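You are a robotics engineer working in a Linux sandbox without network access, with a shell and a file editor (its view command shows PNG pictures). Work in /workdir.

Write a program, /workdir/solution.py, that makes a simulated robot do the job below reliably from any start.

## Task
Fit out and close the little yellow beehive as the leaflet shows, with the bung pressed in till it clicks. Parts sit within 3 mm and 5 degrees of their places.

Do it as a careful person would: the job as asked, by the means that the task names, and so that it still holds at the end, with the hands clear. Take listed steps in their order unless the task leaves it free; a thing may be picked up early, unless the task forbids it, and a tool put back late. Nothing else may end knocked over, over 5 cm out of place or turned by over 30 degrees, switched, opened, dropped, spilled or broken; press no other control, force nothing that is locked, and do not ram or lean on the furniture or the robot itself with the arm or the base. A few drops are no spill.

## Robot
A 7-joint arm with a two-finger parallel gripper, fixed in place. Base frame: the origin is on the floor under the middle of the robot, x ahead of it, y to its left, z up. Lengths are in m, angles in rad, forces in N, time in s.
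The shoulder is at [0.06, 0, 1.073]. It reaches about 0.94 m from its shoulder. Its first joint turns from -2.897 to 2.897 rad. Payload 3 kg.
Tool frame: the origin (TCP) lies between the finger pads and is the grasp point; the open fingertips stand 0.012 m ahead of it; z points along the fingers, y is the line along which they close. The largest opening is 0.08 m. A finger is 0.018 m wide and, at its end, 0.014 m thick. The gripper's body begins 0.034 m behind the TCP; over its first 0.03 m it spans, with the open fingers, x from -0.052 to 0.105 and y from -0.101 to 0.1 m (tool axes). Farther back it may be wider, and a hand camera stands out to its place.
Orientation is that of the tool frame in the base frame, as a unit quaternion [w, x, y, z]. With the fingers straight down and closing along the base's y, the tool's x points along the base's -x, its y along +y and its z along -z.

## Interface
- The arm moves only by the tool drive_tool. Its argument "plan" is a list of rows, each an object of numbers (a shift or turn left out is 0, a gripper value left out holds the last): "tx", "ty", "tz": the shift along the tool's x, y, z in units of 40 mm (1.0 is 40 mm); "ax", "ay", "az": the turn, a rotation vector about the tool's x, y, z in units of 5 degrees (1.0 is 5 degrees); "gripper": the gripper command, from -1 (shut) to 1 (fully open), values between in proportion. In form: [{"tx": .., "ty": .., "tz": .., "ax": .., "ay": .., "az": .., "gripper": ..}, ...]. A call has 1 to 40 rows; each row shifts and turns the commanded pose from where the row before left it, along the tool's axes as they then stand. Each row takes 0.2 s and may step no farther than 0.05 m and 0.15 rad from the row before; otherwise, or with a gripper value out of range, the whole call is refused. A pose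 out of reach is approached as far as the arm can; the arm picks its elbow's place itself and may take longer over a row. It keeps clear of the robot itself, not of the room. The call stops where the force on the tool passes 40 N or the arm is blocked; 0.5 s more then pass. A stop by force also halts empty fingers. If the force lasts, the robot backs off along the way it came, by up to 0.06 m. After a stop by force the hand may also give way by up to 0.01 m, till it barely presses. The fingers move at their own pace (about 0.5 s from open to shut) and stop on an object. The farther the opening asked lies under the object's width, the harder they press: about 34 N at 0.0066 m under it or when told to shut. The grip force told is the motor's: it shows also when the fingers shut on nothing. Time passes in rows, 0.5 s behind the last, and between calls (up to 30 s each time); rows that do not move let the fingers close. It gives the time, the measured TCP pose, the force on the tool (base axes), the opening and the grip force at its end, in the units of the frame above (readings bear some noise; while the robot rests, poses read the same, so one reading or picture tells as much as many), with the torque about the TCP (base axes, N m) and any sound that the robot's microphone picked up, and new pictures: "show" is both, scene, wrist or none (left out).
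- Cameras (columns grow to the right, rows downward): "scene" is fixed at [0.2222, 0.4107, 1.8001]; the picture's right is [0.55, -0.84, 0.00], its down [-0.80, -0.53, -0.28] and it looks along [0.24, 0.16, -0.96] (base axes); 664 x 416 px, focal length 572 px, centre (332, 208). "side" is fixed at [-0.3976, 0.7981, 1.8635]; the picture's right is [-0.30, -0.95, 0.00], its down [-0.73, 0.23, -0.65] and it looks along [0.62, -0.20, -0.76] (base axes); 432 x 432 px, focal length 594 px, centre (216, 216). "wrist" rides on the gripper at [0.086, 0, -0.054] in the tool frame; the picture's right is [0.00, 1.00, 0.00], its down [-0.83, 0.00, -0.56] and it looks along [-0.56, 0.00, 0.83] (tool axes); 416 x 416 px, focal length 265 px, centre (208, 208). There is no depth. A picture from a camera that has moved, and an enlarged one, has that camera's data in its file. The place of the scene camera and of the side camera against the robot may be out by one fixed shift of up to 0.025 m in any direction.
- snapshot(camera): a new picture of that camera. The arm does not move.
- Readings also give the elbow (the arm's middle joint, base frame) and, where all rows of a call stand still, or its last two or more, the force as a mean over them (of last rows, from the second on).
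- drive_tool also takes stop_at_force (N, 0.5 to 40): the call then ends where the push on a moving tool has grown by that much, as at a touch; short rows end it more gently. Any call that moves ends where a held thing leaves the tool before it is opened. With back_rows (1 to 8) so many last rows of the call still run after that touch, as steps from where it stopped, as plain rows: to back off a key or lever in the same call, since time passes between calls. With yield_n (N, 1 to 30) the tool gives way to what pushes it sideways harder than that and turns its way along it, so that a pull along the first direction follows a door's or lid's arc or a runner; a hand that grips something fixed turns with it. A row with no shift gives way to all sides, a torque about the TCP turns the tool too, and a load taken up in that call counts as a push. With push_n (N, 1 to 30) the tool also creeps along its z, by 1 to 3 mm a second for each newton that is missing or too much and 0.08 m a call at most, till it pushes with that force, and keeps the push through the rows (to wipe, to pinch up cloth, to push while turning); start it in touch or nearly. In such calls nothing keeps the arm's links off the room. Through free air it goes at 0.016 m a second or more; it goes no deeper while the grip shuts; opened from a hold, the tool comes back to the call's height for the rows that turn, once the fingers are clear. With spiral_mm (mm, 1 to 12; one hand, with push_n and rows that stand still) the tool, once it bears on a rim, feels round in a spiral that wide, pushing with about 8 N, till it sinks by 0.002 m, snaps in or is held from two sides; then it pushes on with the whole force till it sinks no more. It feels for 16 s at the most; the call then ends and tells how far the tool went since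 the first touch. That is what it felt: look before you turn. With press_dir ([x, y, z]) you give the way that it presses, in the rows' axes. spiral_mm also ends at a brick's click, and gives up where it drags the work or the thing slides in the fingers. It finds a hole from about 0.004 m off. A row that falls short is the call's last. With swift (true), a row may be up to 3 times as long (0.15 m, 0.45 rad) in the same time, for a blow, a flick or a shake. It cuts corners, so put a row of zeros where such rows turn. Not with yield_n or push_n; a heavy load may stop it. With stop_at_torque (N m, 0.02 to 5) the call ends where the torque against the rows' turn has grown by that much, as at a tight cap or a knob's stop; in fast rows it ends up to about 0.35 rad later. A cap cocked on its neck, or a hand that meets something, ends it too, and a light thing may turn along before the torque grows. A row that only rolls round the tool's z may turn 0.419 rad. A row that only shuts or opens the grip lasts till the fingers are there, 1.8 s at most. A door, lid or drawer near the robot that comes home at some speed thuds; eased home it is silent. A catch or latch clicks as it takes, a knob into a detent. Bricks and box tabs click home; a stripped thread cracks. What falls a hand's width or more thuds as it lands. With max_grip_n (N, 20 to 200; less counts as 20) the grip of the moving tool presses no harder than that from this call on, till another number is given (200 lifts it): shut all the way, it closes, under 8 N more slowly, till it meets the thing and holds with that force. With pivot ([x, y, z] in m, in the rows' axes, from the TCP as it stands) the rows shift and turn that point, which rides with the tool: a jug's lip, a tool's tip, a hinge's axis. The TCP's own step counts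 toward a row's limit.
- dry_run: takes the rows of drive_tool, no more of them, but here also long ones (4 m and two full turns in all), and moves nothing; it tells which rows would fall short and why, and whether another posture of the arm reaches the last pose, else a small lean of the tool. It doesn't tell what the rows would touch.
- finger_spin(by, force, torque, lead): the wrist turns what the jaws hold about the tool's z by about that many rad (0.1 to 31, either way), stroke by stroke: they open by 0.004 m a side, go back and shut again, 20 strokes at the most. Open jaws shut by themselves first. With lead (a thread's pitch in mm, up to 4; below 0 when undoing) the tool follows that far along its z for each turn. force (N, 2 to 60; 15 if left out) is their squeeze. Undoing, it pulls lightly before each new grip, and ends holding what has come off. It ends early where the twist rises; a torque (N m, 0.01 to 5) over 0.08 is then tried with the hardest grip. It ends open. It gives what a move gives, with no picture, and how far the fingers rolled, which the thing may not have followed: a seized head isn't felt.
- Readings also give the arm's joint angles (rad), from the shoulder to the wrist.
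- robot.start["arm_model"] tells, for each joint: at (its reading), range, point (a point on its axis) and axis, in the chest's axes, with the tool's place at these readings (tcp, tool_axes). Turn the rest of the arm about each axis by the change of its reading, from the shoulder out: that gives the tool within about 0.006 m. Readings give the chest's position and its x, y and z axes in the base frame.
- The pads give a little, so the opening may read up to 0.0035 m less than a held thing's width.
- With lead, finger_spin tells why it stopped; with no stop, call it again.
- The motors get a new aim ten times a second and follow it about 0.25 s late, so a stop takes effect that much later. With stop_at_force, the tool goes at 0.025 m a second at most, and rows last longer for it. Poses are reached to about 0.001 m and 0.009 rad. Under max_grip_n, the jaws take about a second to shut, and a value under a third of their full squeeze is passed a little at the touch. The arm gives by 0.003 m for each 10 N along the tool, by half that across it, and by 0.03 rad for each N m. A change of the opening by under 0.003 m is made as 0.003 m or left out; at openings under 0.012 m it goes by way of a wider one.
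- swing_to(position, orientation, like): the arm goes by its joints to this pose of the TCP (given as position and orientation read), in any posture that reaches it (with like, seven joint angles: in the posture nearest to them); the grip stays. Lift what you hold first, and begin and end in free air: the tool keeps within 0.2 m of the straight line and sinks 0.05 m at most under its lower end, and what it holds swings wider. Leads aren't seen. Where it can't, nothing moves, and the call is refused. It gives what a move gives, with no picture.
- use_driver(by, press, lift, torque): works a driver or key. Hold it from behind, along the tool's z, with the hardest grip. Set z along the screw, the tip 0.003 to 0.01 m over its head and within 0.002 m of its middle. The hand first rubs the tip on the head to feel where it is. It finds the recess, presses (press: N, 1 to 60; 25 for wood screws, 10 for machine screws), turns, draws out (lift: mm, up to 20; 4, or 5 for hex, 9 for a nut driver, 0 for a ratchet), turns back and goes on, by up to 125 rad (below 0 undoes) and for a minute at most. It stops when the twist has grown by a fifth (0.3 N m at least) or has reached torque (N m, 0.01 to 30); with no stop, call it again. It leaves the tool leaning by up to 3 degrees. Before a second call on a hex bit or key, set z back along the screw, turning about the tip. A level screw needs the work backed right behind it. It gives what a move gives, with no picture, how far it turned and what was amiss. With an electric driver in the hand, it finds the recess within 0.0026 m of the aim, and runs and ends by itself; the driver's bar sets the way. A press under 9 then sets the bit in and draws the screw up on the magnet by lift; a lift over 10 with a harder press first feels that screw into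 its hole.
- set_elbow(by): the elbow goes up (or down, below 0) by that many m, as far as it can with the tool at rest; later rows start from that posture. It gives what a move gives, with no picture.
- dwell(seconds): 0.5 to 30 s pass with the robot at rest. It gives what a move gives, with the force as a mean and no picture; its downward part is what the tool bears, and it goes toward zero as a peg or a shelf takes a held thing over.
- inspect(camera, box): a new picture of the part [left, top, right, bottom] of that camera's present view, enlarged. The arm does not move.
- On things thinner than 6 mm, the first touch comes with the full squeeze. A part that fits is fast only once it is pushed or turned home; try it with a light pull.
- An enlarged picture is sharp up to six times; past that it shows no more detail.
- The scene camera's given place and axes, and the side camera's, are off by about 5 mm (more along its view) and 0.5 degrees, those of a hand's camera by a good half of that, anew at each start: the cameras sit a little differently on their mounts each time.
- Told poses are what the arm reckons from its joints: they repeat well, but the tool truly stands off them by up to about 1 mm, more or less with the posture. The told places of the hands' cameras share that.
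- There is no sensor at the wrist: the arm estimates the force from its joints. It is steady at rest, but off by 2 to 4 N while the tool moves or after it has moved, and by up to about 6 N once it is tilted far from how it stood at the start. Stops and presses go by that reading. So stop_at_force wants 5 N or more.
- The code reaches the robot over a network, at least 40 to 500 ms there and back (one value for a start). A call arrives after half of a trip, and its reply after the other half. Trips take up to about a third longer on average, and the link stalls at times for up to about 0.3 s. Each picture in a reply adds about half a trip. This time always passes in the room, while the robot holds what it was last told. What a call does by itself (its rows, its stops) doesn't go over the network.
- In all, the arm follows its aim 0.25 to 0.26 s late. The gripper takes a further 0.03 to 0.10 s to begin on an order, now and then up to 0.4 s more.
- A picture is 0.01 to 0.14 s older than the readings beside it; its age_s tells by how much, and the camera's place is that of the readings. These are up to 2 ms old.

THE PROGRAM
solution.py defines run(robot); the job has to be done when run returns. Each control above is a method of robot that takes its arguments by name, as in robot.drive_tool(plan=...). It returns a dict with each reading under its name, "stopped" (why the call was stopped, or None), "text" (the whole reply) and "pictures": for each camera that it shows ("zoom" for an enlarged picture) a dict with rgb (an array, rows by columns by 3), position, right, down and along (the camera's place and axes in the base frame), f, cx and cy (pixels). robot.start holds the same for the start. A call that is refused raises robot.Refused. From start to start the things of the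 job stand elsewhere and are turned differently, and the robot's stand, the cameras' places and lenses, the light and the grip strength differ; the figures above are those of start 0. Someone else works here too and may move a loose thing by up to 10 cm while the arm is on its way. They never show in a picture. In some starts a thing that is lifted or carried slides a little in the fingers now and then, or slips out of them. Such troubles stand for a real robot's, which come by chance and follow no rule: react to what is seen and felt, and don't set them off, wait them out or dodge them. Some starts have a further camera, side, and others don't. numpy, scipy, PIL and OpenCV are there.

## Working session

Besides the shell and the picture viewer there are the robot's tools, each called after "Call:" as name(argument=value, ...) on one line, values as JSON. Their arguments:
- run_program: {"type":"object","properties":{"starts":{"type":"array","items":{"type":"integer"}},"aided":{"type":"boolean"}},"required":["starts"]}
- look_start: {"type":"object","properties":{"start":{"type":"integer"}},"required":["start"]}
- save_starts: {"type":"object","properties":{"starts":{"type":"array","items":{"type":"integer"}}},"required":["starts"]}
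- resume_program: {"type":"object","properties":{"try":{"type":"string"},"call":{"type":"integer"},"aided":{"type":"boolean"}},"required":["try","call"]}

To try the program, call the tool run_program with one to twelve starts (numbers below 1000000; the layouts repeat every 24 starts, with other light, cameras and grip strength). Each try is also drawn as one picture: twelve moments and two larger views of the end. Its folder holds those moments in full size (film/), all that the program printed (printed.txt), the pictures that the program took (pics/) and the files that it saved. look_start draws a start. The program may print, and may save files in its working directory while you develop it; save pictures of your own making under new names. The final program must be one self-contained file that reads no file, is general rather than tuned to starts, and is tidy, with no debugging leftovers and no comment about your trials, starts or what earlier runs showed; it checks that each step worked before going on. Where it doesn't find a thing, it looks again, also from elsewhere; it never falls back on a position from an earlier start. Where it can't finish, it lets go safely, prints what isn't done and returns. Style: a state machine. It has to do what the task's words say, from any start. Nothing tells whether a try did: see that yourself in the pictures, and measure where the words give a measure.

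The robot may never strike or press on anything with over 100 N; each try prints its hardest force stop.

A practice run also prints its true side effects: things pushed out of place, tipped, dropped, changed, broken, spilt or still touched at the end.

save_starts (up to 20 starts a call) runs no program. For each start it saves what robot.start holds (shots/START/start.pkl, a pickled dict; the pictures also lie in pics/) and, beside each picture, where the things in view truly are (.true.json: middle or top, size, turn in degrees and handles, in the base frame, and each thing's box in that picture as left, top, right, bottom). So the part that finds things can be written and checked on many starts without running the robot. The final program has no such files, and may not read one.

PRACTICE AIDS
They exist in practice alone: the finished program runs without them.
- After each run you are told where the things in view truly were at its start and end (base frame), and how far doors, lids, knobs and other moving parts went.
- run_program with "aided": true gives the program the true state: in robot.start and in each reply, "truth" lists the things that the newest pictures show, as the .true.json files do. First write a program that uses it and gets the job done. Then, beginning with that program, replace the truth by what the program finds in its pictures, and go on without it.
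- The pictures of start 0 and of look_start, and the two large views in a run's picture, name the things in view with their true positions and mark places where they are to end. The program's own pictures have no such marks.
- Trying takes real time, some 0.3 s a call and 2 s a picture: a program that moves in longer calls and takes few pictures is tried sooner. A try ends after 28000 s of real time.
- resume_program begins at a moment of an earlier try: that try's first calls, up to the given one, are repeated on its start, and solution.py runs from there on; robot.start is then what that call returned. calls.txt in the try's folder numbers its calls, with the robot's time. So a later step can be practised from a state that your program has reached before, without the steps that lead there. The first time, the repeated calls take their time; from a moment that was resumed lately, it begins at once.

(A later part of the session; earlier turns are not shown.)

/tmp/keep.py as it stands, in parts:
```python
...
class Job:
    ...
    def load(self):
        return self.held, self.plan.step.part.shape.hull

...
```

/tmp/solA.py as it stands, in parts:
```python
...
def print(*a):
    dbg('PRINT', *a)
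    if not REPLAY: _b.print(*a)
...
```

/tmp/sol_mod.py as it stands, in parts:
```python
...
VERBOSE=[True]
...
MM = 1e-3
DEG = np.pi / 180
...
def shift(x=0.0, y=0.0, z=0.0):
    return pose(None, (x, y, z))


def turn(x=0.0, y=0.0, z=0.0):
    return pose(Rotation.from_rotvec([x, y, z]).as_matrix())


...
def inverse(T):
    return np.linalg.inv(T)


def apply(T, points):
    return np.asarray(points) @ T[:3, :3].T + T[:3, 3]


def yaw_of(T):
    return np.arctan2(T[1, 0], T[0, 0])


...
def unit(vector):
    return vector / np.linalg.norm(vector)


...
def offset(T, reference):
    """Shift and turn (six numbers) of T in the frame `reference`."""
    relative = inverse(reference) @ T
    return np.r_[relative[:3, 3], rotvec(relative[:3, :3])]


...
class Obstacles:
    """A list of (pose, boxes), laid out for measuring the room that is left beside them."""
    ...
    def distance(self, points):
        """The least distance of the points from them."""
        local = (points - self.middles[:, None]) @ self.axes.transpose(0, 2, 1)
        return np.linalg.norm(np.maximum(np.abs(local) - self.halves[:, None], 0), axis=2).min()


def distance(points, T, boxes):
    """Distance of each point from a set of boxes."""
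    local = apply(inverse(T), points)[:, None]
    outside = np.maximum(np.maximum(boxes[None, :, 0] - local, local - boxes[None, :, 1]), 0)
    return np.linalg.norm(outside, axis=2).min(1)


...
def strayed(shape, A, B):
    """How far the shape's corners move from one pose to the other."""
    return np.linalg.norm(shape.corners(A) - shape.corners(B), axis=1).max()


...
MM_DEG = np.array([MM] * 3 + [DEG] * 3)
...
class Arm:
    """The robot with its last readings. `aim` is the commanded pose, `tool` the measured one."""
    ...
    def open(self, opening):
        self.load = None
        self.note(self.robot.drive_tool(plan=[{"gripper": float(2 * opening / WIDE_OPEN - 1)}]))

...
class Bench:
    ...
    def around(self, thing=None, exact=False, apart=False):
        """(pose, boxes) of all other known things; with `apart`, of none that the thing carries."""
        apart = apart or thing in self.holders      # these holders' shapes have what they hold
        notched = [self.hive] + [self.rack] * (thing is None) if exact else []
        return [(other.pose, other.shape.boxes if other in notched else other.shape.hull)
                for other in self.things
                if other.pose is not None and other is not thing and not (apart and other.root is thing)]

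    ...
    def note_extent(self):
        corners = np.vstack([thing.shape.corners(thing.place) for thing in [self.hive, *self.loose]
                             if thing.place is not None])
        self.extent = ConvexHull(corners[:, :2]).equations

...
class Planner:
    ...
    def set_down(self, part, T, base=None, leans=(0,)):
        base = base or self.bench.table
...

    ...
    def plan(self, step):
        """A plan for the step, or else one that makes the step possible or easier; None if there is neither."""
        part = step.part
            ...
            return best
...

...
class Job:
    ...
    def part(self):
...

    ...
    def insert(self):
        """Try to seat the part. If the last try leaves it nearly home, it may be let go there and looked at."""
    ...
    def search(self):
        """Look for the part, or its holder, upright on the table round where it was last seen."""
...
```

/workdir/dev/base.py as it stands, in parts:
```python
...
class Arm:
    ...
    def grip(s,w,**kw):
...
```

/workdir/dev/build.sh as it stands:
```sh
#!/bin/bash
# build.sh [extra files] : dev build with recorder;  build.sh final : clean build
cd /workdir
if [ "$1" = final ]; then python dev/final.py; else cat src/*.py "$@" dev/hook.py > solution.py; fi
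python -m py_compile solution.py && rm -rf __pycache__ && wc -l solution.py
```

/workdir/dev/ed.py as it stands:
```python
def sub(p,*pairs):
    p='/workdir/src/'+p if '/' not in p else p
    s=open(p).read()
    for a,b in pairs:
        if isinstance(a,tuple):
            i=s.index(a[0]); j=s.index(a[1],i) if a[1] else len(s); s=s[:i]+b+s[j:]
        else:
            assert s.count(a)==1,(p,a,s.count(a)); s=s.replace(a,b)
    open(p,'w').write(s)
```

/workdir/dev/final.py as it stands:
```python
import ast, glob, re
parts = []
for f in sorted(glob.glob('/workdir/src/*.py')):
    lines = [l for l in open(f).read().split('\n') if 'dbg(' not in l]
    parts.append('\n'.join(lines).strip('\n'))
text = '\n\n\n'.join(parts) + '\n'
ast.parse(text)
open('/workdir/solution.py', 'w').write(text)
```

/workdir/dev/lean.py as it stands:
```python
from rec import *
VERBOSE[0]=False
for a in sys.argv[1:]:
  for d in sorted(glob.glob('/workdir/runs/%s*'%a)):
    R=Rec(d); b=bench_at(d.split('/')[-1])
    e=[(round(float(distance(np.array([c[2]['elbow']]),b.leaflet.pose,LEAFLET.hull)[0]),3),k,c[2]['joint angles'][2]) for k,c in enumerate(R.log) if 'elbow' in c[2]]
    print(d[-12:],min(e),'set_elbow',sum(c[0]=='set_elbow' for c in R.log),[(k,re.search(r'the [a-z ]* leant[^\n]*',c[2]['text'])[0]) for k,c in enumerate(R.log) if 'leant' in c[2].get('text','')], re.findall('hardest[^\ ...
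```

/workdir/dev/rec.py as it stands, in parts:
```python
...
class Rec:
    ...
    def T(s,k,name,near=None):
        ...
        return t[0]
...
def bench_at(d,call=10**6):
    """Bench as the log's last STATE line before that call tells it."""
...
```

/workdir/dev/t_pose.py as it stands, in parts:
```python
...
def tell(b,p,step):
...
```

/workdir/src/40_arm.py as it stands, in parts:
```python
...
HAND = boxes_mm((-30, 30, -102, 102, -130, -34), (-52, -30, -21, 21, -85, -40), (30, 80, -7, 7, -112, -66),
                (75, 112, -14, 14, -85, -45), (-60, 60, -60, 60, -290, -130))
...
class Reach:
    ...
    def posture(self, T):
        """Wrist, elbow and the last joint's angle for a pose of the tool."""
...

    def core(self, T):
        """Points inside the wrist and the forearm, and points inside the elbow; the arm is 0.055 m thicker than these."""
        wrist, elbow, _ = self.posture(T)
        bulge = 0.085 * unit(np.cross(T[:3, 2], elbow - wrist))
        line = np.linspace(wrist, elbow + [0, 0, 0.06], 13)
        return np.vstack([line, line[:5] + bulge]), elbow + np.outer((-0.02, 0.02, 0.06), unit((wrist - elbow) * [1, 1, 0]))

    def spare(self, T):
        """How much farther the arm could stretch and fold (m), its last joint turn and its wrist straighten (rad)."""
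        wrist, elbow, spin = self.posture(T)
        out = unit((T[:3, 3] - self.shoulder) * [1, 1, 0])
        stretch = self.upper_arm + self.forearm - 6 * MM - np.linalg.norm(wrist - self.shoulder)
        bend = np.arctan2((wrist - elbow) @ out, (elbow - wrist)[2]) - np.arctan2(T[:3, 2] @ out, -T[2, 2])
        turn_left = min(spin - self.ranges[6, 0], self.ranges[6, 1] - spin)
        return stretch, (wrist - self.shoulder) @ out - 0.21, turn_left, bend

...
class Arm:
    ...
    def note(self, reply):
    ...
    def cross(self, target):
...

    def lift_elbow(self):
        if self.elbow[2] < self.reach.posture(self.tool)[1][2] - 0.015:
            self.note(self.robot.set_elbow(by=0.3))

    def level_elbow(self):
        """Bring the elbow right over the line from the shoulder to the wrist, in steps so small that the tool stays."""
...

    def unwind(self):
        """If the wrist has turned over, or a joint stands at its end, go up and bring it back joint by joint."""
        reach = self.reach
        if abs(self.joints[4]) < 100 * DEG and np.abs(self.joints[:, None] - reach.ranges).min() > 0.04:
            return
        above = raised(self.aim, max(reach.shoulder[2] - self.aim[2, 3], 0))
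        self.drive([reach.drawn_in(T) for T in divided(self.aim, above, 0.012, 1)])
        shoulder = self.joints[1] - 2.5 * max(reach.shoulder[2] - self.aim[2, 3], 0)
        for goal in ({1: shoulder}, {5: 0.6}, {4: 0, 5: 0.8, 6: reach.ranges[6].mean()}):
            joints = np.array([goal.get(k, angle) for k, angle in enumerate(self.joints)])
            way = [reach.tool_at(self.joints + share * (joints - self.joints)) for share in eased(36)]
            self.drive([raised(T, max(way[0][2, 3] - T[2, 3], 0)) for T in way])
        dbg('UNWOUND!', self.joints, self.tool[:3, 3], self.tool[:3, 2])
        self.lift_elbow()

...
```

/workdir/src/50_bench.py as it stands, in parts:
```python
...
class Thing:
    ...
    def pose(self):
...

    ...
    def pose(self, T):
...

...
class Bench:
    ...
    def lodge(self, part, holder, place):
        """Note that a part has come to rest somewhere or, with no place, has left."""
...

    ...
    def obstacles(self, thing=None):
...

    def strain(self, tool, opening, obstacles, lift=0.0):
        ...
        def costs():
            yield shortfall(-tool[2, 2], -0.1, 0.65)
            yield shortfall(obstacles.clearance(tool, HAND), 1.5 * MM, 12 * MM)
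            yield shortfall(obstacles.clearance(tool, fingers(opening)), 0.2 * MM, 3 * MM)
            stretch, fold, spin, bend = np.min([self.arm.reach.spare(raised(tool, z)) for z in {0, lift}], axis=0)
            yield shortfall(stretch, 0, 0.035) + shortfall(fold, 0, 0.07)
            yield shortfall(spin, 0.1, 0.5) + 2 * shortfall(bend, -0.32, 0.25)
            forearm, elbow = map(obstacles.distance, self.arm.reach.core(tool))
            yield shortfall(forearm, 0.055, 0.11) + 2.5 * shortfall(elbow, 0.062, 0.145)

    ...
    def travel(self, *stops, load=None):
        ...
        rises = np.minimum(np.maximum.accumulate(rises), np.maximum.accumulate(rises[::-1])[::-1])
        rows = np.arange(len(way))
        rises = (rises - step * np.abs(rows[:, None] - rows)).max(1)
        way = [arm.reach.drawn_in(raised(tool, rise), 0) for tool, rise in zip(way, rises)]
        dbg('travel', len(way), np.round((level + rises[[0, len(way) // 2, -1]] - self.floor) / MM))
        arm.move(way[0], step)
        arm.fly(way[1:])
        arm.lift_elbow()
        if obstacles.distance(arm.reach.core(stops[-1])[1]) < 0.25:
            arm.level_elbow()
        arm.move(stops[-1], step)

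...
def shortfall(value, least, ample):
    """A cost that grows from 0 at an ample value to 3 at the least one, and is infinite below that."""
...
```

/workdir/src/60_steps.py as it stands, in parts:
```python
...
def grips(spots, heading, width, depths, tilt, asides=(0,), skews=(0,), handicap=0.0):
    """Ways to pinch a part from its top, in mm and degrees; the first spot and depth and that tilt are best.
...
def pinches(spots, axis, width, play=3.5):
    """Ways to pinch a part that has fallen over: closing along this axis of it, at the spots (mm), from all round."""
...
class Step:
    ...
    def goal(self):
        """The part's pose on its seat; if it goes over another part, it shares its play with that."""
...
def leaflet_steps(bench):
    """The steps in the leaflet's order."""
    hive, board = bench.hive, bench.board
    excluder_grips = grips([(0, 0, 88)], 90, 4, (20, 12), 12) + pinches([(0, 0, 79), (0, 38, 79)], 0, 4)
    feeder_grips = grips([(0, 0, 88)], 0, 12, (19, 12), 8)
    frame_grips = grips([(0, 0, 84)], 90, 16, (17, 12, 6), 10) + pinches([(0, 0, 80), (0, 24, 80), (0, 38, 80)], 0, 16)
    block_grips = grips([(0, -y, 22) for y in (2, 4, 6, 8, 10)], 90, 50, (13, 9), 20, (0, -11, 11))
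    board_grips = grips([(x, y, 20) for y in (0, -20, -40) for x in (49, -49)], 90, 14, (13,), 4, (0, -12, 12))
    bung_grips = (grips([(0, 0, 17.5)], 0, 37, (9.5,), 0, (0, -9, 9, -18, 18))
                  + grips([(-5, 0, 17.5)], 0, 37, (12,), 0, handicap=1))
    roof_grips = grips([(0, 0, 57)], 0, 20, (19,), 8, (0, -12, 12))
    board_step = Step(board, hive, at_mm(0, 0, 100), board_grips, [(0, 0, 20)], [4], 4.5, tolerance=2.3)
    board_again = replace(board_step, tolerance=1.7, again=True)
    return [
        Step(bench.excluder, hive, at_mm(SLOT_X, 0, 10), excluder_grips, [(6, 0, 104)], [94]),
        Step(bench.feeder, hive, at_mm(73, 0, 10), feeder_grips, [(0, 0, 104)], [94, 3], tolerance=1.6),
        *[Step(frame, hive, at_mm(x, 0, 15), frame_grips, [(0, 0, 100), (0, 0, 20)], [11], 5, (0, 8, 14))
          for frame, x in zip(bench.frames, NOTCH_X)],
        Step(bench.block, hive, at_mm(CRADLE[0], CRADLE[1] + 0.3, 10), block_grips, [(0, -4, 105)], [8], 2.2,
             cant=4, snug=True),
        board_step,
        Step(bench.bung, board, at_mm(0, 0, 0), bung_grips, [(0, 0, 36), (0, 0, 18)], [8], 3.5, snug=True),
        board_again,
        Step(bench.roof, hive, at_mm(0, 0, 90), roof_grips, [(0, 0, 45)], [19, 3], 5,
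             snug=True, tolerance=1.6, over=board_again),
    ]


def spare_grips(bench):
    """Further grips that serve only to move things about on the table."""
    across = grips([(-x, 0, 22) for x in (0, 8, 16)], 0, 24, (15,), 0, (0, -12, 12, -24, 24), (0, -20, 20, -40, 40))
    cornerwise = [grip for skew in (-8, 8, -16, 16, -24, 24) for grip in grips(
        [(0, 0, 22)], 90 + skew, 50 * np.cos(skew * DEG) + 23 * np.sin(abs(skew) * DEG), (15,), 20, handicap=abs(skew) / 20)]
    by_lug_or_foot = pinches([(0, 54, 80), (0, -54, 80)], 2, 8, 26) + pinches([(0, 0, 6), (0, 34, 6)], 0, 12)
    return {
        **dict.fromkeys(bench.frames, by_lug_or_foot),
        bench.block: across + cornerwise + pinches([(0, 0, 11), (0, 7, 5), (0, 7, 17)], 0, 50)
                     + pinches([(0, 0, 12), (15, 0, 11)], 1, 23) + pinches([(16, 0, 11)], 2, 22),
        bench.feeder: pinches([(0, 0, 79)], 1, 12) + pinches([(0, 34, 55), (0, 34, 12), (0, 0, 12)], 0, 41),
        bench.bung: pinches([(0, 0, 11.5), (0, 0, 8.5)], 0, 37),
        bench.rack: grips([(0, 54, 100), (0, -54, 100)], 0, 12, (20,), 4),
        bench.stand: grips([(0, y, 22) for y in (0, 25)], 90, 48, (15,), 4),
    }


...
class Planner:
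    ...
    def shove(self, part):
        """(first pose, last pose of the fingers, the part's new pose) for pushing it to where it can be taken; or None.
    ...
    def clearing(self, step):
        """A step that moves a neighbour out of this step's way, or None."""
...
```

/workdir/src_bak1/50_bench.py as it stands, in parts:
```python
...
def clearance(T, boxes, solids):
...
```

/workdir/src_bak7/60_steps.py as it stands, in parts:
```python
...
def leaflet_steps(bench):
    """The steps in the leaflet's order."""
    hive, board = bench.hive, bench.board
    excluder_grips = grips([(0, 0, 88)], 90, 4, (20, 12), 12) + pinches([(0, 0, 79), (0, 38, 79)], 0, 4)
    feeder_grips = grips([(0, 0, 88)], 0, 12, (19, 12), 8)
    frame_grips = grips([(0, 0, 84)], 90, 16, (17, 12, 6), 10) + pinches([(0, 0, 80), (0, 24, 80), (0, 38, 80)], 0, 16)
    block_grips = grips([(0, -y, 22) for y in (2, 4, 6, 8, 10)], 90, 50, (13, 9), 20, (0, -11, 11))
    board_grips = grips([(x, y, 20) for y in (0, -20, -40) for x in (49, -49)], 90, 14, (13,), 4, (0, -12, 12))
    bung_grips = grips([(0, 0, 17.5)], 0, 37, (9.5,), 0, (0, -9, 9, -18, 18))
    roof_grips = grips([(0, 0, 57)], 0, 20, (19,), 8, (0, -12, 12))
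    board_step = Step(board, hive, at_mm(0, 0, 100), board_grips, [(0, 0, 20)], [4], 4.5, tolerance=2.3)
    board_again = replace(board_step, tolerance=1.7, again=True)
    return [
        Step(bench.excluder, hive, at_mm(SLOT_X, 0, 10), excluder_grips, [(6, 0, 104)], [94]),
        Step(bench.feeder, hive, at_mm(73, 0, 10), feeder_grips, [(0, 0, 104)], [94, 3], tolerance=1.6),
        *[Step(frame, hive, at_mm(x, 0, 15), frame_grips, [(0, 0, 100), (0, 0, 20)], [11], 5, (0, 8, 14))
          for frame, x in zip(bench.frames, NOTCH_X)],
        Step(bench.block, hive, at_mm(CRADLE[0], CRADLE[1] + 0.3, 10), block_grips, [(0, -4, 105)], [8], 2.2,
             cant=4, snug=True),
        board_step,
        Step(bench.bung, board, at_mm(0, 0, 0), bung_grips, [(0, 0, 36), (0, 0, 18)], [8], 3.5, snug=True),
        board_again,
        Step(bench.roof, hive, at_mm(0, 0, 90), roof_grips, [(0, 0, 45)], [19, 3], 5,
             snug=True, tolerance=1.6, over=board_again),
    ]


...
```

```bash
cd /workdir/dev && python - <<'E'
from ed import sub
sub('40_arm.py',
(("    def lift_elbow(self):","    def unwind(self):"),'''    def lift_elbow(self):
        if self.elbow[2] < self.reach.posture(self.tool)[1][2] - 0.012:
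            self.note(self.robot.set_elbow(by=0.3))

'''),
(("    def core(self, T):","    def spare(self, T):"),'''    def core(self, T):
        """Points 0.05 m deep inside the wrist and the forearm, and a point 0.07 m deep inside the elbow."""
        wrist, elbow, _ = self.posture(T)
        bulge = 0.085 * unit(np.cross(T[:3, 2], elbow - wrist))
        line = np.linspace(wrist, elbow + [0, 0, 0.06], 13)
        return np.vstack([line, line[:5] + bulge]), elbow[None]

'''))
sub('50_bench.py',('''        if obstacles.distance(arm.reach.core(stops[-1])[1]) < 0.25:
            arm.level_elbow()
''',''),("2.5 * shortfall(elbow, 0.062, 0.145)","shortfall(elbow, 0.077, 0.16) + shortfall(elbow, 0.077, 0.1)"))
sub('60_steps.py',('''    bung_grips = (grips([(0, 0, 17.5)], 0, 37, (9.5,), 0, (0, -9, 9, -18, 18))
                  + grips([(-5, 0, 17.5)], 0, 37, (12,), 0, handicap=1))
''','''    bung_grips = grips([(0, 0, 17.5)], 0, 37, (9.5,), 0, (0, -9, 9, -18, 18))
'''),
('''        bench.bung: pinches([(0, 0, 11.5), (0, 0, 8.5)], 0, 37),
''','''        bench.bung: at_arms_length + pinches([(0, 0, 11.5), (0, 0, 8.5)], 0, 37),
'''),
('''    return {
        **dict''','''    at_arms_length = grips([(-5, 0, 17.5), (-10, 0, 17.5)], 0, 37, (11,), 32, (0, -9, 9), handicap=1)
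    return {
        **dict'''))
E
cat > /tmp/x.py <<'E'
from t_pose import *
VERBOSE[0]=False
b=bench_at('051_start114'); steps=leaflet_steps(b); P=Planner(b,steps); st=steps[8]
def t2():
    pl=tell(b,P,st)
    if pl: print('   ',offset(pl.grip.entry,pl.grip.tool),[[round(b.obstacles(st.part).distance(c),3) for c in b.arm.reach.core(T)]+[b.obstacles(st.part).clearance(T,HAND),b.arm.reach.spare(T)[0]] for T in (st.part.pose@pl.pick@pl.grip.entry,pl.step.goal@pl.place@pl.grip.tool)])
t2()
t=time.time(); print(P.shove(b.bung),time.time()-t)
t=time.time(); c=P.clearing(st); print(time.time()-t,c and (c.part.name,np.round(offset(c.goal,c.part.pose)/MM_DEG)))
if c: b.lodge(c.part,c.base,c.seat); t2()
E
PYTHONPATH=.:$PYTHONPATH python /tmp/x.py
```

```text
cost 12.0 grip [-13.   0.  21.] w 0.037 z [ 0.12  0.45 -0.88] aside table [-300.   75.    0.    0.    0.   90.] z [-0.33 -0.33 -0.88] 8 s
    [-0. -0.  0. -0. -0. -0.] [[np.float64(0.062), np.float64(0.077), np.float64(0.015220988059485236), np.float64(0.012774313707815566)], [np.float64(0.154), np.float64(0.224), np.float64(0.007107732280850168), np.float64(0.10374491645154804)]]
None 15.17471194267273
19.332959413528442 ('excluder holder', array([  6., -24.,   0.,   0.,   0.,   0.]))
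cost 12.0 grip [-13.   0.  21.] w 0.037 z [ 0.12  0.45 -0.88] aside table [-300.   75.    0.    0.    0.   90.] z [-0.33 -0.33 -0.88] 6 s
    [-0. -0.  0. -0. -0. -0.] [[np.float64(0.062), np.float64(0.077), np.float64(0.014665441045339098), np.float64(0.012774313707815566)], [np.float64(0.154), np.float64(0.224), np.float64(0.007107732280850168), np.float64(0.10374491645154804)]]
```

```bash
cd /workdir/dev && STEPS=1 python mkres.py 051_start114 449 && ./build.sh /tmp/res.py
```

```text
bung
2432 solution.py
```

Call:
resume_program(try="051_start114", call=449)

```text
start 114: the program ran to its end; ended at 1008 s after 88 calls; force stops 0; side effects: none; picture: runs/056_start114/film.png
truly, at the start (base frame, m): comb frame middle [0.273, 0.57, 0.797], turned 136.0 degrees; comb frame middle [0.239, 0.602, 0.797], turned 136.0 degrees; comb frame middle [0.205, 0.635, 0.797], turned 136.0 degrees; comb frame middle [0.171, 0.667, 0.797], turned 136.0 degrees; queen excluder middle [0.376, 0.695, 0.789], turned 122.0 degrees; bee feeder middle [0.242, 0.778, 0.784], turned 19.0 degrees; entrance block middle [0.135, 0.731, 0.751], turned -57.0 degrees; crown board middle [0.576, 0.135, 0.75], turned 135.0 degrees; hive roof middle [0.705, 0.344, 0.768], turned 136.0 degrees; feed hole bung middle [0.358, 0.813, 0.749], turned -103.0 degrees; beehive leaflet middle [0.247, 0.335, 0.873], turned 135.0 degrees; frame holder middle [0.222, 0.619, 0.79], turned 136.0 degrees
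truly, at the end (base frame, m): entrance block middle [0.5, 0.527, 0.761], turned 135.0 degrees; crown board middle [0.427, 0.498, 0.85], turned 135.0 degrees; hive roof middle [0.705, 0.344, 0.768], turned 136.0 degrees; feed hole bung middle [0.427, 0.498, 0.849], turned 46.0 degrees; mating hive body middle [0.44, 0.511, 0.79], turned 135.0 degrees; beehive leaflet middle [0.247, 0.335, 0.873], turned 135.0 degrees; excluder holder middle [0.375, 0.696, 0.751], turned 122.0 degrees; frame holder middle [0.221, 0.62, 0.79], turned 136.0 degrees
```

```bash
cd /workdir/dev && python lean.py 056; ./rng 056_start114 0 190 130 | grep -v "STATE"
```

```text
056_start114 (0.075, 22, 0.098) set_elbow 1 [] []
[1] mount [-0.3 4.61 -1.27 -0.03 -0.02 -0.48]
[1] == FIND_HIVE bung
[1] == GLANCE bung
[7] == CHOOSE bung
[7] plan 12.042 [-12.8 0 21.3] tilt 28 entry [0 0 0 0 0 -0.] drop 0.000 STAGING [-300. 74. 0 0. 0 90.] lean 0.000
[10] find frame holder False 0.560
[12] follow bung 0.823 [-1.9 1.9 0 0 0 0 ] seen 1.000
[14] follow bung 0.987 [ 0.4 -0.4 -0.1 0 0 0 ] seen 1.000
[25] shut 35.000 [-0.37 0.15 0.15 -0.14 0.17 -0.12] [2. 2.4 2.8]
[35] held 0.814 [ 0.2 0.2 0.1 -0.2 0 0 ]
[41] mouth True [-0.1 -0.3 10.3 -0.2 0.2 0.1]
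[42] down False [-0.7 0 -0.4 -0.1 0.2 0 ] [1.4 0.5 2. ]
[44] == CHOOSE bung
[44] plan 0.437 [ 0 0. 20.] tilt 0 entry [0. 0 0. 0 0. 0.] drop 0.000
[49] follow bung 1.000 [-0.8 -0.3 0.1 0 0 0 ] seen 1.000
[51] follow bung 0.952 [ 0.8 0 0. 0 0 0 ] seen 1.000
[58] shut 36.100 [ 0.19 0.14 -0.14 0.07 0.36 -0.23] [ 0.2 0 -0.6]
[64] held 0.751 [-0.2 0 -0.3 0.2 0 0 ]
[64] follow crown board 0.964 [ 0.1 0.5 0.4 0 0 0 ] seen 0.571
[67] held 0.761 [-0.1 -0.1 -0.3 0.4 -0.1 0 ]
[67] follow crown board 0.974 [-0.1 0 -0.3 0 0 0 ] seen 0.551
[77] mouth True [ 0.2 0.2 8.2 0.3 -0.2 -0.1]
[78] down False [ 0.5 0.2 1.8 0.3 -0.2 -0.1] [0.6 1.1 1.9]
[78] == PRESS bung
[79] pressed 1.600 [-0.7 -0.4 7.2] 
[80] pressed 1.500 [-1.1 -1.6 11.3] 
[81] pressed 1.401 [-0.9 -2.3 16.6] 
[82] SOUND heard snap
[82] pressed 0.400 [-3.5 -5.1 20.1] snap
[87] follow crown board 0.962 [ 0.6 -0.1 -0.1 0 -0.1 -0.2] seen 0.802
[87] CHECK bung 0.925 [ 0.1 0.1 0 0 0 0 ] rival 0.916 [-0.1 -0.4 0.8 -0.4 0 0 ]
[87] == FINISH 
[88] cpu 14.287
```

```bash
cd /workdir/dev && cat > /tmp/x.py <<'E'
from t_pose import *
VERBOSE[0]=False
for far in (3,7,11):
  b=bench_at('051_start114'); steps=leaflet_steps(b); P=Planner(b,steps); st=steps[8]
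  b.bung.pose=shift(*far*MM*np.array([.34,.94,0]))@b.bung.pose
  def t2():
    pl=tell(b,P,st)
    if pl: print('   ',[round(b.obstacles(st.part).distance(c),3) for c in b.arm.reach.core(st.part.pose@pl.pick@pl.grip.entry)])
    return pl
  print('far',far)
  if t2(): continue
  t=time.time(); c=P.clearing(st); print(time.time()-t,c and (c.part.name,np.round(offset(c.goal,c.part.pose)/MM_DEG)))
  if c: b.lodge(c.part,c.base,c.seat); t2()
E
PYTHONPATH=.:$PYTHONPATH python /tmp/x.py
```

```text
far 3
no plan; picks 0 9 s
31.261065006256104 ('frame holder', array([-500.,   10.,    1.,   -0.,    0.,   -0.]))
cost 9.1 grip [-13.   0.  21.] w 0.037 z [ 0.26  0.46 -0.85] aside table [200.  50.   0.   0.  -0. 135.] z [ 0.   -0.53 -0.85] 7 s
    [np.float64(0.083), np.float64(0.078)]
far 7
no plan; picks 0 8 s
28.92612862586975 ('frame holder', array([-500.,   10.,    1.,   -0.,    0.,   -0.]))
cost 11.9 grip [-14.   0.  21.] w 0.037 z [ 0.45  0.45 -0.77] aside table [250.  50.   0.   0.   0. 180.] z [ 0.46 -0.45 -0.77] 10 s
    [np.float64(0.068), np.float64(0.079)]
far 11
no plan; picks 0 9 s
16.496996879577637 None
```

```bash
cd /workdir/dev && cat > t_mix.py <<'E'
# t_mix.py SEED COUNT : plan whole jobs for kits of one layout seen from the stand of another
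from t_pose import *
import os
VERBOSE[0]=False
if not os.path.exists('lay.pkl'):
    L={}
    for d in sorted(glob.glob('/workdir/runs/04[012]_*')+glob.glob('/workdir/runs/05[13]_*')):
        n=int(re.search(r'start(\d+)',d)[1])%24; k=int(re.search(r'\[(\d+)\] STATE',open(d+'/log.txt').read())[1])
        b=bench_at(os.path.basename(d),k); L[n]=(b.table.pose,{t.name:t.place for t in b.things})
    pickle.dump(L,open('lay.pkl','wb'))
L=pickle.load(open('lay.pkl','rb'))
class R: start=pickle.load(open('/workdir/shots/0/start.pkl','rb'))
def mk(i,j,seed):
    b=Bench(Arm(R)); b.table.pose=L[i][0]; rng=np.random.default_rng(seed)
    for t in b.things: t.place=L[j][1][t.name]
    for t in (b.block,b.feeder,b.bung):
        for _ in range(30):
            T=t.pose@shift(*rng.normal(size=2)*0.012)@turn(z=rng.uniform(0,6.3))
            if Obstacles(b.around(t)).clearance(T,t.shape.hull)>0.015: t.pose=T; break
    b.note_extent(); return b
def far(b): return max(np.linalg.norm((t.pose[:3,3]-b.arm.reach.shoulder)[:2]) for t in b.things if t is not b.leaflet)
def job(b):
    todo=leaflet_steps(b); P=Planner(b,todo); out=[]; n=0
    while todo:
        st=todo[0]; n+=1
        if st.again: todo.pop(0); continue
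        if n>7: return out+['LOOP '+st.part.name]
        pl=P.plan(st); nm=st.part.name.split()[-1][:4]
        if pl:
            if pl.cost>4 or pl.step is not st: out.append('%s%s %.1f'%(nm,'' if pl.step is st else '>',pl.cost))
            b.lodge(st.part,pl.step.base,pl.step.seat)
            if pl.step is st: todo.pop(0); n=0 if not st.aside else n
            continue
        s=st.part.holder not in b.holders and P.shove(st.part)
        if s: out.append('shove '+nm); st.part.pose=s[2]; continue
        c=not st.aside and P.clearing(st)
        if not c: return out+['STUCK '+st.part.name]
        out.append('clear '+c.part.name)
        if c.part in b.holders and strayed(c.part.shape,c.goal,c.part.pose)>0.038: todo.insert(1,P.set_down(c.part,c.part.pose))
        todo.insert(0,c)
    return out
if __name__=='__main__':
    rng=np.random.default_rng(int(sys.argv[1])); k=0
    while k<int(sys.argv[2]):
        i,j,s=rng.integers(24),rng.integers(24),rng.integers(1000); b=mk(i,j,s)
        if far(b)>0.86: continue
        k+=1; t=time.time(); print(i,j,s,'far %.2f'%far(b),job(b),round(time.time()-t),flush=True)
E
python - <<'E'
from t_mix import *
for n in range(24):
    b=Bench(Arm(R)); b.table.pose=L[n][0]
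    for t in b.things: t.place=L[n][1][t.name]
    print(n,'robot',np.round(apply(inverse(L[n][0]),(0,0,0))[:2],2),round(yaw_of(L[n][0])/DEG),'far %.2f'%far(b),*[(t.name[-5:],np.round(t.place[:2,3]*100).astype(int).tolist(),round(Obstacles(b.around(t)).clearance(t.pose,t.shape.hull)*1000)) for t in (b.feeder,b.block,b.bung)])
E
./build.sh; (OMP_NUM_THREADS=1 OPENBLAS_NUM_THREADS=1 nohup nice python t_mix.py 1 120 > /workdir/dev/mix1.txt 2>&1 &)
```

```text
0 robot [ 0.1  -0.75] -45 far 0.85 ('eeder', [26, -14], 35) ('block', [37, -8], 32) ('bung', [35, -16], 32)
1 robot [0.05 0.66] 135 far 0.78 ('eeder', [25, -9], 28) ('block', [38, 17], 53) ('bung', [37, -5], 42)
2 robot [ 0.05 -0.75] -45 far 0.82 ('eeder', [24, -9], 23) ('block', [31, -16], 31) ('bung', [30, -8], 23)
3 robot [ 0.1  -0.65] -45 far 0.83 ('eeder', [32, -10], 22) ('block', [38, -14], 22) ('bung', [40, 17], 66)
4 robot [-0.05  0.66] 135 far 0.86 ('eeder', [34, -13], 37) ('block', [4, -14], 34) ('bung', [37, -1], 37)
5 robot [ 0.1  -0.74] -90 far 0.89 ('eeder', [25, -14], 21) ('block', [40, 15], 35) ('bung', [34, -13], 41)
6 robot [ 0.15 -0.65] -45 far 0.82 ('eeder', [32, -7], 27) ('block', [29, 21], 62) ('bung', [28, -16], 57)
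7 robot [-0.05 -0.64] -45 far 0.73 ('eeder', [25, -7], 17) ('block', [26, -18], 31) ('bung', [37, -14], 78)
8 robot [ 0.05 -0.74] -45 far 0.85 ('eeder', [39, 8], 15) ('block', [25, -6], 41) ('bung', [26, -15], 46)
9 robot [-0.15 -0.64] -45 far 0.79 ('eeder', [-1, -16], 35) ('block', [27, -3], 22) ('bung', [39, -14], 121)
10 robot [0.05 0.66] 135 far 0.81 ('eeder', [5, -19], 34) ('block', [24, -5], 22) ('bung', [29, -15], 61)
11 robot [ 0.05 -0.75] -45 far 0.85 ('eeder', [26, -12], 42) ('block', [35, -7], 43) ('bung', [37, 6], 33)
12 robot [ 0.05 -0.75] -45 far 0.82 ('eeder', [33, -13], 73) ('block', [4, -16], 39) ('bung', [39, -1], 32)
13 robot [ 0.15 -0.69] -45 far 0.84 ('eeder', [31, -10], 41) ('block', [40, -10], 47) ('bung', [40, 5], 33)
14 robot [-0.05  0.66] 135 far 0.82 ('eeder', [30, -11], 42) ('block', [28, 21], 59) ('bung', [36, -1], 30)
15 robot [ 0.05 -0.7 ] -45 far 0.80 ('eeder', [29, -8], 34) ('block', [5, -14], 38) ('bung', [39, 8], 38)
16 robot [ 0.2  -0.65] -45 far 0.82 ('eeder', [30, -9], 34) ('block', [37, 0], 31) ('bung', [1, -16], 46)
17 robot [ 0.1  -0.64] -45 far 0.79 ('eeder', [29, -6], 30) ('block', [28, -15], 30) ('bung', [26, 18], 26)
18 robot [-0.05  0.66] 135 far 0.87 ('eeder', [33, -7], 28) ('block', [37, 4], 24) ('bung', [27, -17], 64)
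19 robot [-0.05 -0.55] -45 far 0.80 ('eeder', [26, -10], 26) ('block', [28, 24], 78) ('bung', [38, -7], 80)
20 robot [ 0.05 -0.65] -45 far 0.75 ('eeder', [32, -7], 27) ('block', [38, 2], 20) ('bung', [9, -15], 52)
21 robot [ 0.05 -0.69] -45 far 0.80 ('eeder', [27, -11], 27) ('block', [35, -16], 31) ('bung', [40, -7], 49)
22 robot [ 0.1  -0.64] -45 far 0.83 ('eeder', [25, -12], 23) ('block', [33, -8], 23) ('bung', [34, 20], 53)
23 robot [ 0.05 -0.65] -45 far 0.76 ('eeder', [29, -11], 18) ('block', [38, -14], 18) ('bung', [40, -7], 21)
2416 solution.py
```

Call:
run_program(starts=[120,121,122,123,124,137,138,142])

```text
start 120: the program ran to its end; ended at 1093 s after 511 calls; force stops 0; side effects: none; picture: runs/057_start120/film.png
truly, at the start (base frame, m): comb frame middle [0.63, 0.496, 0.797], turned -40.0 degrees; comb frame middle [0.666, 0.465, 0.797], turned -40.0 degrees; comb frame middle [0.702, 0.435, 0.797], turned -40.0 degrees; comb frame middle [0.738, 0.404, 0.797], turned -40.0 degrees; queen excluder middle [0.501, 0.398, 0.789], turned -42.0 degrees; bee feeder middle [0.539, 0.309, 0.784], turned -51.0 degrees; entrance block middle [0.663, 0.28, 0.751], turned 172.0 degrees; crown board middle [0.305, 0.816, 0.75], turned -43.0 degrees; hive roof middle [0.169, 0.736, 0.768], turned -44.0 degrees; feed hole bung middle [0.586, 0.236, 0.749], turned -123.0 degrees; excluder holder middle [0.503, 0.396, 0.751], turned -42.0 degrees
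truly, at the end (base frame, m): comb frame middle [0.399, 0.655, 0.797], turned -45.0 degrees; comb frame middle [0.423, 0.631, 0.797], turned -45.0 degrees; comb frame middle [0.448, 0.607, 0.797], turned -45.0 degrees; comb frame middle [0.471, 0.582, 0.797], turned -45.0 degrees; queen excluder middle [0.488, 0.565, 0.794], turned -45.0 degrees; bee feeder middle [0.507, 0.546, 0.794], turned -45.0 degrees; entrance block middle [0.383, 0.567, 0.761], turned 135.0 degrees; crown board middle [0.455, 0.598, 0.85], turned -44.0 degrees; hive roof middle [0.456, 0.597, 0.858], turned -44.0 degrees; feed hole bung middle [0.455, 0.598, 0.849], turned -123.0 degrees; mating hive body middle [0.443, 0.585, 0.79], turned -45.0 degrees; excluder holder middle [0.503, 0.396, 0.751], turned -42.0 degrees; beehive leaflet middle [0.625, 0.766, 0.873], turned -45.0 degrees; frame holder middle [0.684, 0.45, 0.79], turned -40.0 degrees

start 121: the program ran to its end; ended at 1051 s after 520 calls; force stops 0; side effects: none; picture: runs/057_start121/film.png
truly, at the start (base frame, m): comb frame middle [0.344, 0.506, 0.797], turned 136.0 degrees; comb frame middle [0.31, 0.539, 0.797], turned 136.0 degrees; comb frame middle [0.276, 0.571, 0.797], turned 136.0 degrees; comb frame middle [0.242, 0.604, 0.797], turned 136.0 degrees; queen excluder middle [0.463, 0.627, 0.789], turned 132.0 degrees; bee feeder middle [0.389, 0.668, 0.784], turned 127.0 degrees; entrance block middle [0.106, 0.577, 0.751], turned 10.0 degrees; crown board middle [0.64, 0.195, 0.75], turned 135.0 degrees; hive roof middle [0.792, 0.261, 0.768], turned 131.0 degrees; feed hole bung middle [0.271, 0.721, 0.749], turned 46.0 degrees; beehive leaflet middle [0.33, 0.259, 0.873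], turned 135.0 degrees; mating hive body middle [0.511, 0.441, 0.79], turned 135.0 degrees
truly, at the end (base frame, m): comb frame middle [0.556, 0.371, 0.797], turned 135.0 degrees; comb frame middle [0.532, 0.395, 0.797], turned 135.0 degrees; comb frame middle [0.508, 0.42, 0.797], turned 135.0 degrees; comb frame middle [0.484, 0.444, 0.797], turned 135.0 degrees; queen excluder middle [0.466, 0.461, 0.794], turned 135.0 degrees; bee feeder middle [0.447, 0.48, 0.794], turned 135.0 degrees; entrance block middle [0.572, 0.458, 0.761], turned -45.0 degrees; crown board middle [0.499, 0.428, 0.85], turned 135.0 degrees; hive roof middle [0.498, 0.428, 0.858], turned 135.0 degrees; feed hole bung middle [0.499, 0.428, 0.849], turned 47.0 degrees; mating hive body middle [0.511, 0.441, 0.79], turned 135.0 degrees; excluder holder middle [0.462, 0.629, 0.751], turned 132.0 degrees; beehive leaflet middle [0.33, 0.259, 0.873], turned 135.0 degrees; frame holder middle [0.293, 0.555, 0.79], turned 136.0 degrees

start 122: the program ran to its end; ended at 1099 s after 586 calls; force stops 0; side effects: none; picture: runs/057_start122/film.png
truly, at the start (base frame, m): comb frame middle [0.656, 0.487, 0.797], turned -47.0 degrees; comb frame middle [0.688, 0.453, 0.797], turned -47.0 degrees; comb frame middle [0.72, 0.419, 0.797], turned -47.0 degrees; comb frame middle [0.752, 0.384, 0.797], turned -47.0 degrees; queen excluder middle [0.545, 0.382, 0.789], turned -50.0 degrees; bee feeder middle [0.596, 0.326, 0.784], turned -46.0 degrees; entrance block middle [0.597, 0.224, 0.751], turned 74.0 degrees; crown board middle [0.338, 0.772, 0.75], turned -49.0 degrees; hive roof middle [0.207, 0.678, 0.768], turned -47.0 degrees; feed hole bung middle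 [0.649, 0.289, 0.749], turned 29.0 degrees
truly, at the end (base frame, m): comb frame middle [0.434, 0.619, 0.797], turned -45.0 degrees; comb frame middle [0.459, 0.595, 0.797], turned -45.0 degrees; comb frame middle [0.483, 0.57, 0.797], turned -45.0 degrees; comb frame middle [0.508, 0.546, 0.797], turned -45.0 degrees; queen excluder middle [0.524, 0.53, 0.794], turned -45.0 degrees; bee feeder middle [0.544, 0.511, 0.794], turned -45.0 degrees; entrance block middle [0.419, 0.532, 0.761], turned 135.0 degrees; crown board middle [0.491, 0.562, 0.85], turned -45.0 degrees; hive roof middle [0.492, 0.562, 0.858], turned -45.0 degrees; feed hole bung middle [0.491, 0.562, 0.849], turned 28.0 degrees; mating hive body middle [0.479, 0.549, 0.79], turned -45.0 degrees; excluder holder middle [0.546, 0.379, 0.751], turned -50.0 degrees; beehive leaflet middle [0.66, 0.731, 0.873], turned -45.0 degrees; frame holder middle [0.705, 0.435, 0.79], turned -47.0 degrees

start 123: the program ran to its end; ended at 1028 s after 528 calls; force stops 0; side effects: none; picture: runs/057_start123/film.png
truly, at the start (base frame, m): comb frame middle [0.557, 0.442, 0.797], turned -49.0 degrees; comb frame middle [0.587, 0.407, 0.797], turned -49.0 degrees; comb frame middle [0.618, 0.371, 0.797], turned -49.0 degrees; comb frame middle [0.649, 0.336, 0.797], turned -49.0 degrees; queen excluder middle [0.427, 0.332, 0.789], turned -54.0 degrees; bee feeder middle [0.545, 0.228, 0.784], turned -51.0 degrees; entrance block middle [0.556, 0.157, 0.751], turned 52.0 degrees; crown board middle [0.282, 0.803, 0.75], turned -34.0 degrees; hive roof middle [0.144, 0.637, 0.768], turned -42.0 degrees; feed hole bung middle [0.791, 0.367, 0.749], turned 115.0 degrees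; excluder holder middle [0.429, 0.331, 0.751], turned -54.0 degrees; frame holder middle [0.603, 0.389, 0.79], turned -49.0 degrees
truly, at the end (base frame, m): comb frame middle [0.329, 0.584, 0.797], turned -45.0 degrees; comb frame middle [0.352, 0.56, 0.797], turned -45.0 degrees; comb frame middle [0.376, 0.535, 0.797], turned -45.0 degrees; comb frame middle [0.401, 0.511, 0.797], turned -45.0 degrees; queen excluder middle [0.418, 0.494, 0.794], turned -45.0 degrees; bee feeder middle [0.436, 0.476, 0.794], turned -45.0 degrees; entrance block middle [0.313, 0.496, 0.761], turned 135.0 degrees; crown board middle [0.386, 0.527, 0.85], turned -45.0 degrees; hive roof middle [0.386, 0.527, 0.858], turned -45.0 degrees; feed hole bung middle [0.386, 0.527, 0.849], turned 113.0 degrees; mating hive body middle [0.372, 0.514, 0.79], turned -45.0 degrees; excluder holder middle [0.428, 0.332, 0.751], turned -54.0 degrees; beehive leaflet middle [0.616, 0.637, 0.873], turned -45.0 degrees; frame holder middle [0.603, 0.389, 0.79], turned -49.0 degrees

start 124: the program ran to its end; ended at 1271 s after 548 calls; force stops 0; side effects: none; picture: runs/057_start124/film.png
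truly, at the start (base frame, m): comb frame middle [0.284, 0.565, 0.797], turned 138.0 degrees; comb frame middle [0.249, 0.597, 0.797], turned 138.0 degrees; comb frame middle [0.214, 0.628, 0.797], turned 138.0 degrees; comb frame middle [0.179, 0.66, 0.797], turned 138.0 degrees; queen excluder middle [0.364, 0.73, 0.789], turned 161.0 degrees; bee feeder middle [0.275, 0.828, 0.784], turned -92.0 degrees; entrance block middle [0.499, 0.622, 0.751], turned 148.0 degrees; crown board middle [0.603, 0.25, 0.75], turned 139.0 degrees; hive roof middle [0.727, 0.356, 0.768], turned 130.0 degrees; feed hole bung middle [0.174, 0.771, 0.749], turned -93.0 degrees; beehive leaflet middle [0.259, 0.33, 0.873], turned 135.0 degrees; mating hive body middle [0.441, 0.511, 0.79], turned 135.0 degrees; frame holder middle [0.232, 0.613, 0.79], turned 138.0 degrees; excluder holder middle [0.362, 0.73, 0.751], turned 161.0 degrees
truly, at the end (base frame, m): comb frame middle [0.484, 0.442, 0.797], turned 135.0 degrees; comb frame middle [0.461, 0.466, 0.797], turned 135.0 degrees; comb frame middle [0.437, 0.49, 0.797], turned 135.0 degrees; comb frame middle [0.412, 0.514, 0.797], turned 135.0 degrees; queen excluder middle [0.395, 0.53, 0.794], turned 135.0 degrees; bee feeder middle [0.377, 0.55, 0.794], turned -44.0 degrees; entrance block middle [0.501, 0.528, 0.761], turned -45.0 degrees; crown board middle [0.428, 0.498, 0.85], turned 135.0 degrees; hive roof middle [0.427, 0.499, 0.858], turned 135.0 degrees; feed hole bung middle [0.428, 0.498, 0.849], turned -98.0 degrees; mating hive body middle [0.441, 0.511, 0.79], turned 135.0 degrees; excluder holder middle [0.362, 0.73, 0.751], turned 162.0 degrees; frame holder middle [0.232, 0.612, 0.79], turned 138.0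 degrees; beehive leaflet middle [0.259, 0.33, 0.873], turned 135.0 degrees

start 137: the program ran to its end; ended at 1517 s after 650 calls; force stops 0; side effects: none; picture: runs/057_start137/film.png
truly, at the start (base frame, m): comb frame middle [0.558, 0.453, 0.797], turned -45.0 degrees; comb frame middle [0.591, 0.42, 0.797], turned -45.0 degrees; comb frame middle [0.625, 0.386, 0.797], turned -45.0 degrees; comb frame middle [0.658, 0.353, 0.797], turned -45.0 degrees; queen excluder middle [0.411, 0.315, 0.789], turned -49.0 degrees; bee feeder middle [0.549, 0.277, 0.784], turned 64.0 degrees; entrance block middle [0.482, 0.222, 0.751], turned -140.0 degrees; crown board middle [0.244, 0.76, 0.75], turned -45.0 degrees; hive roof middle [0.074, 0.697, 0.768], turned -52.0 degrees; feed hole bung middle [0.695, 0.465, 0.749], turned -12.0 degrees; mating hive body middle [0.373, 0.514, 0.79], turned -45.0 degrees
truly, at the end (base frame, m): comb frame middle [0.328, 0.584, 0.797], turned -45.0 degrees; comb frame middle [0.353, 0.561, 0.797], turned -45.0 degrees; comb frame middle [0.377, 0.536, 0.797], turned -45.0 degrees; comb frame middle [0.401, 0.511, 0.797], turned -45.0 degrees; queen excluder middle [0.417, 0.495, 0.794], turned -45.0 degrees; bee feeder middle [0.437, 0.476, 0.794], turned 135.0 degrees; entrance block middle [0.312, 0.497, 0.761], turned -45.0 degrees; crown board middle [0.385, 0.527, 0.85], turned -44.0 degrees; hive roof middle [0.385, 0.527, 0.858], turned -44.0 degrees; mating hive body middle [0.372, 0.514, 0.79], turned -45.0 degrees; excluder holder middle [0.412, 0.314, 0.751], turned -49.0 degrees; beehive leaflet middle [0.554, 0.696, 0.873], turned -45.0 degrees; frame holder middle [0.608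, 0.403, 0.79], turned -45.0 degrees

start 138: the program ran to its end; ended at 1592 s after 646 calls; force stops 0; side effects: mh bung on the floor; picture: runs/057_start138/film.png
truly, at the start (base frame, m): comb frame middle [0.273, 0.57, 0.797], turned 136.0 degrees; comb frame middle [0.239, 0.602, 0.797], turned 136.0 degrees; comb frame middle [0.205, 0.635, 0.797], turned 136.0 degrees; comb frame middle [0.171, 0.667, 0.797], turned 136.0 degrees; queen excluder middle [0.376, 0.695, 0.789], turned 122.0 degrees; bee feeder middle [0.242, 0.778, 0.784], turned 19.0 degrees; entrance block middle [0.135, 0.731, 0.751], turned -57.0 degrees; crown board middle [0.576, 0.135, 0.75], turned 135.0 degrees; hive roof middle [0.705, 0.344, 0.768], turned 136.0 degrees; feed hole bung middle [0.358, 0.813, 0.749], turned -104.0 degrees; beehive leaflet middle [0.247, 0.335, 0.873], turned 135.0 degrees; grooved post middle [0.773, 0.047, 0.81], turned -135.0 degrees; mating hive body middle [0.441, 0.511, 0.79], turned 135.0 degrees
truly, at the end (base frame, m): comb frame middle [0.484, 0.441, 0.797], turned 135.0 degrees; comb frame middle [0.461, 0.466, 0.797], turned 135.0 degrees; comb frame middle [0.436, 0.49, 0.797], turned 135.0 degrees; comb frame middle [0.412, 0.514, 0.797], turned 135.0 degrees; queen excluder middle [0.396, 0.532, 0.794], turned 135.0 degrees; bee feeder middle [0.376, 0.55, 0.794], turned -45.0 degrees; entrance block middle [0.5, 0.529, 0.761], turned -45.0 degrees; crown board middle [0.429, 0.498, 0.85], turned 134.0 degrees; hive roof middle [0.705, 0.344, 0.768], turned 136.0 degrees; feed hole bung middle [0.247, 0.354, 0.019], turned 169.0 degrees; mating hive body middle [0.441, 0.511, 0.79], turned 135.0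 degrees; excluder holder middle [0.375, 0.696, 0.751], turned 122.0 degrees
Not done: bung, crown board, roof

start 142: the program ran to its end; ended at 900 s after 504 calls; force stops 0; side effects: none; picture: runs/057_start142/film.png
truly, at the start (base frame, m): comb frame middle [0.558, 0.453, 0.797], turned -45.0 degrees; comb frame middle [0.592, 0.42, 0.797], turned -45.0 degrees; comb frame middle [0.625, 0.386, 0.797], turned -45.0 degrees; comb frame middle [0.658, 0.353, 0.797], turned -45.0 degrees; queen excluder middle [0.425, 0.335, 0.789], turned -51.0 degrees; bee feeder middle [0.475, 0.265, 0.784], turned -68.0 degrees; entrance block middle [0.568, 0.236, 0.751], turned 105.0 degrees; crown board middle [0.215, 0.782, 0.75], turned -49.0 degrees; hive roof middle [0.114, 0.663, 0.768], turned -44.0 degrees; feed hole bung middle [0.766, 0.432, 0.749], turned 35.0 degrees; excluder holder middle [0.427, 0.333, 0.751], turned -51.0 degrees; mating hive body middle [0.373, 0.514, 0.79], turned -45.0 degrees
truly, at the end (base frame, m): comb frame middle [0.328, 0.584, 0.797], turned -45.0 degrees; comb frame middle [0.353, 0.56, 0.797], turned -45.0 degrees; comb frame middle [0.377, 0.536, 0.797], turned -45.0 degrees; comb frame middle [0.401, 0.511, 0.797], turned -45.0 degrees; queen excluder middle [0.418, 0.496, 0.794], turned -45.0 degrees; bee feeder middle [0.437, 0.476, 0.794], turned -45.0 degrees; entrance block middle [0.312, 0.497, 0.761], turned 135.0 degrees; crown board middle [0.385, 0.527, 0.85], turned -45.0 degrees; hive roof middle [0.385, 0.527, 0.858], turned -45.0 degrees; feed hole bung middle [0.385, 0.527, 0.849], turned 37.0 degrees; mating hive body middle [0.373, 0.514, 0.79], turned -45.0 degrees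; excluder holder middle [0.426, 0.334, 0.751], turned -51.0 degrees; beehive leaflet middle [0.554, 0.695, 0.873], turned -45.0 degrees; frame holder middle [0.607, 0.404, 0.79], turned -45.0 degrees
```

```bash
cd /workdir/dev; python ev.py 057 | cut -c1-300; python lean.py 057; wc -l mix1.txt; grep "STUCK\|LOOP\|Error" mix1.txt
```

```text
057_start120 512  SEARCH@313
057_start121 521  HELD1@49 HELD1@284
057_start122 587  HELD1@61 INSERT FAILED@61 INSERT FAILED@364 INSERT FAILED@379 OFFSEAT!@503 HELD1@566
057_start123 529  RUBBING!@61 HELD1@64 INSERT FAILED@333 thud@374 SLIPPED@374 FOUND!@390
057_start124 549  SLIPPED@173 FOUND!@189 HELD1@210 SEARCH@322 HELD1@351 REVIEW entrance block@363 HELD1@471
057_start137 651  thud@275 SLIPPED@275 FOUND!@293 CLEARING!@422 HELD1@492 OFFSEAT!@565
057_start138 647  SLIPPED@139 HELD1@299 INSERT FAILED@401 SLIPPED@502 thud@503 FOUND!@516 FOUND!@522 FOUND!@530 FOUND!@563 FOUND!@570 FOUND!@576 FOUND!@612 FOUND!@619 FOUND!@626 PRINT@646
057_start142 505  SLIPPED@360 HELD1@481
057_start120 (0.674, 386, 0.0) set_elbow 6 [] []
057_start121 (0.133, 373, -0.38) set_elbow 2 [] []
057_start122 (0.666, 417, 0.096) set_elbow 3 [] []
057_start123 (0.563, 405, 0.339) set_elbow 2 [] []
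057_start124 (0.13, 394, -0.503) set_elbow 3 [] []
057_start137 (0.551, 477, -0.337) set_elbow 5 [] []
057_start138 (0.071, 480, 0.291) set_elbow 4 [(480, 'the forearm leant on something, up to 36 N'), (481, 'the forearm leant on something, up to 36 N'), (498, 'the forearm leant on something, up to 7 N'), (499, 'the forearm leant on something, up to 7 N')] ['hardest press of base, trunk or arm so far: 36 N']
057_start142 (0.538, 411, -0.279) set_elbow 5 [] []
84 mix1.txt
```

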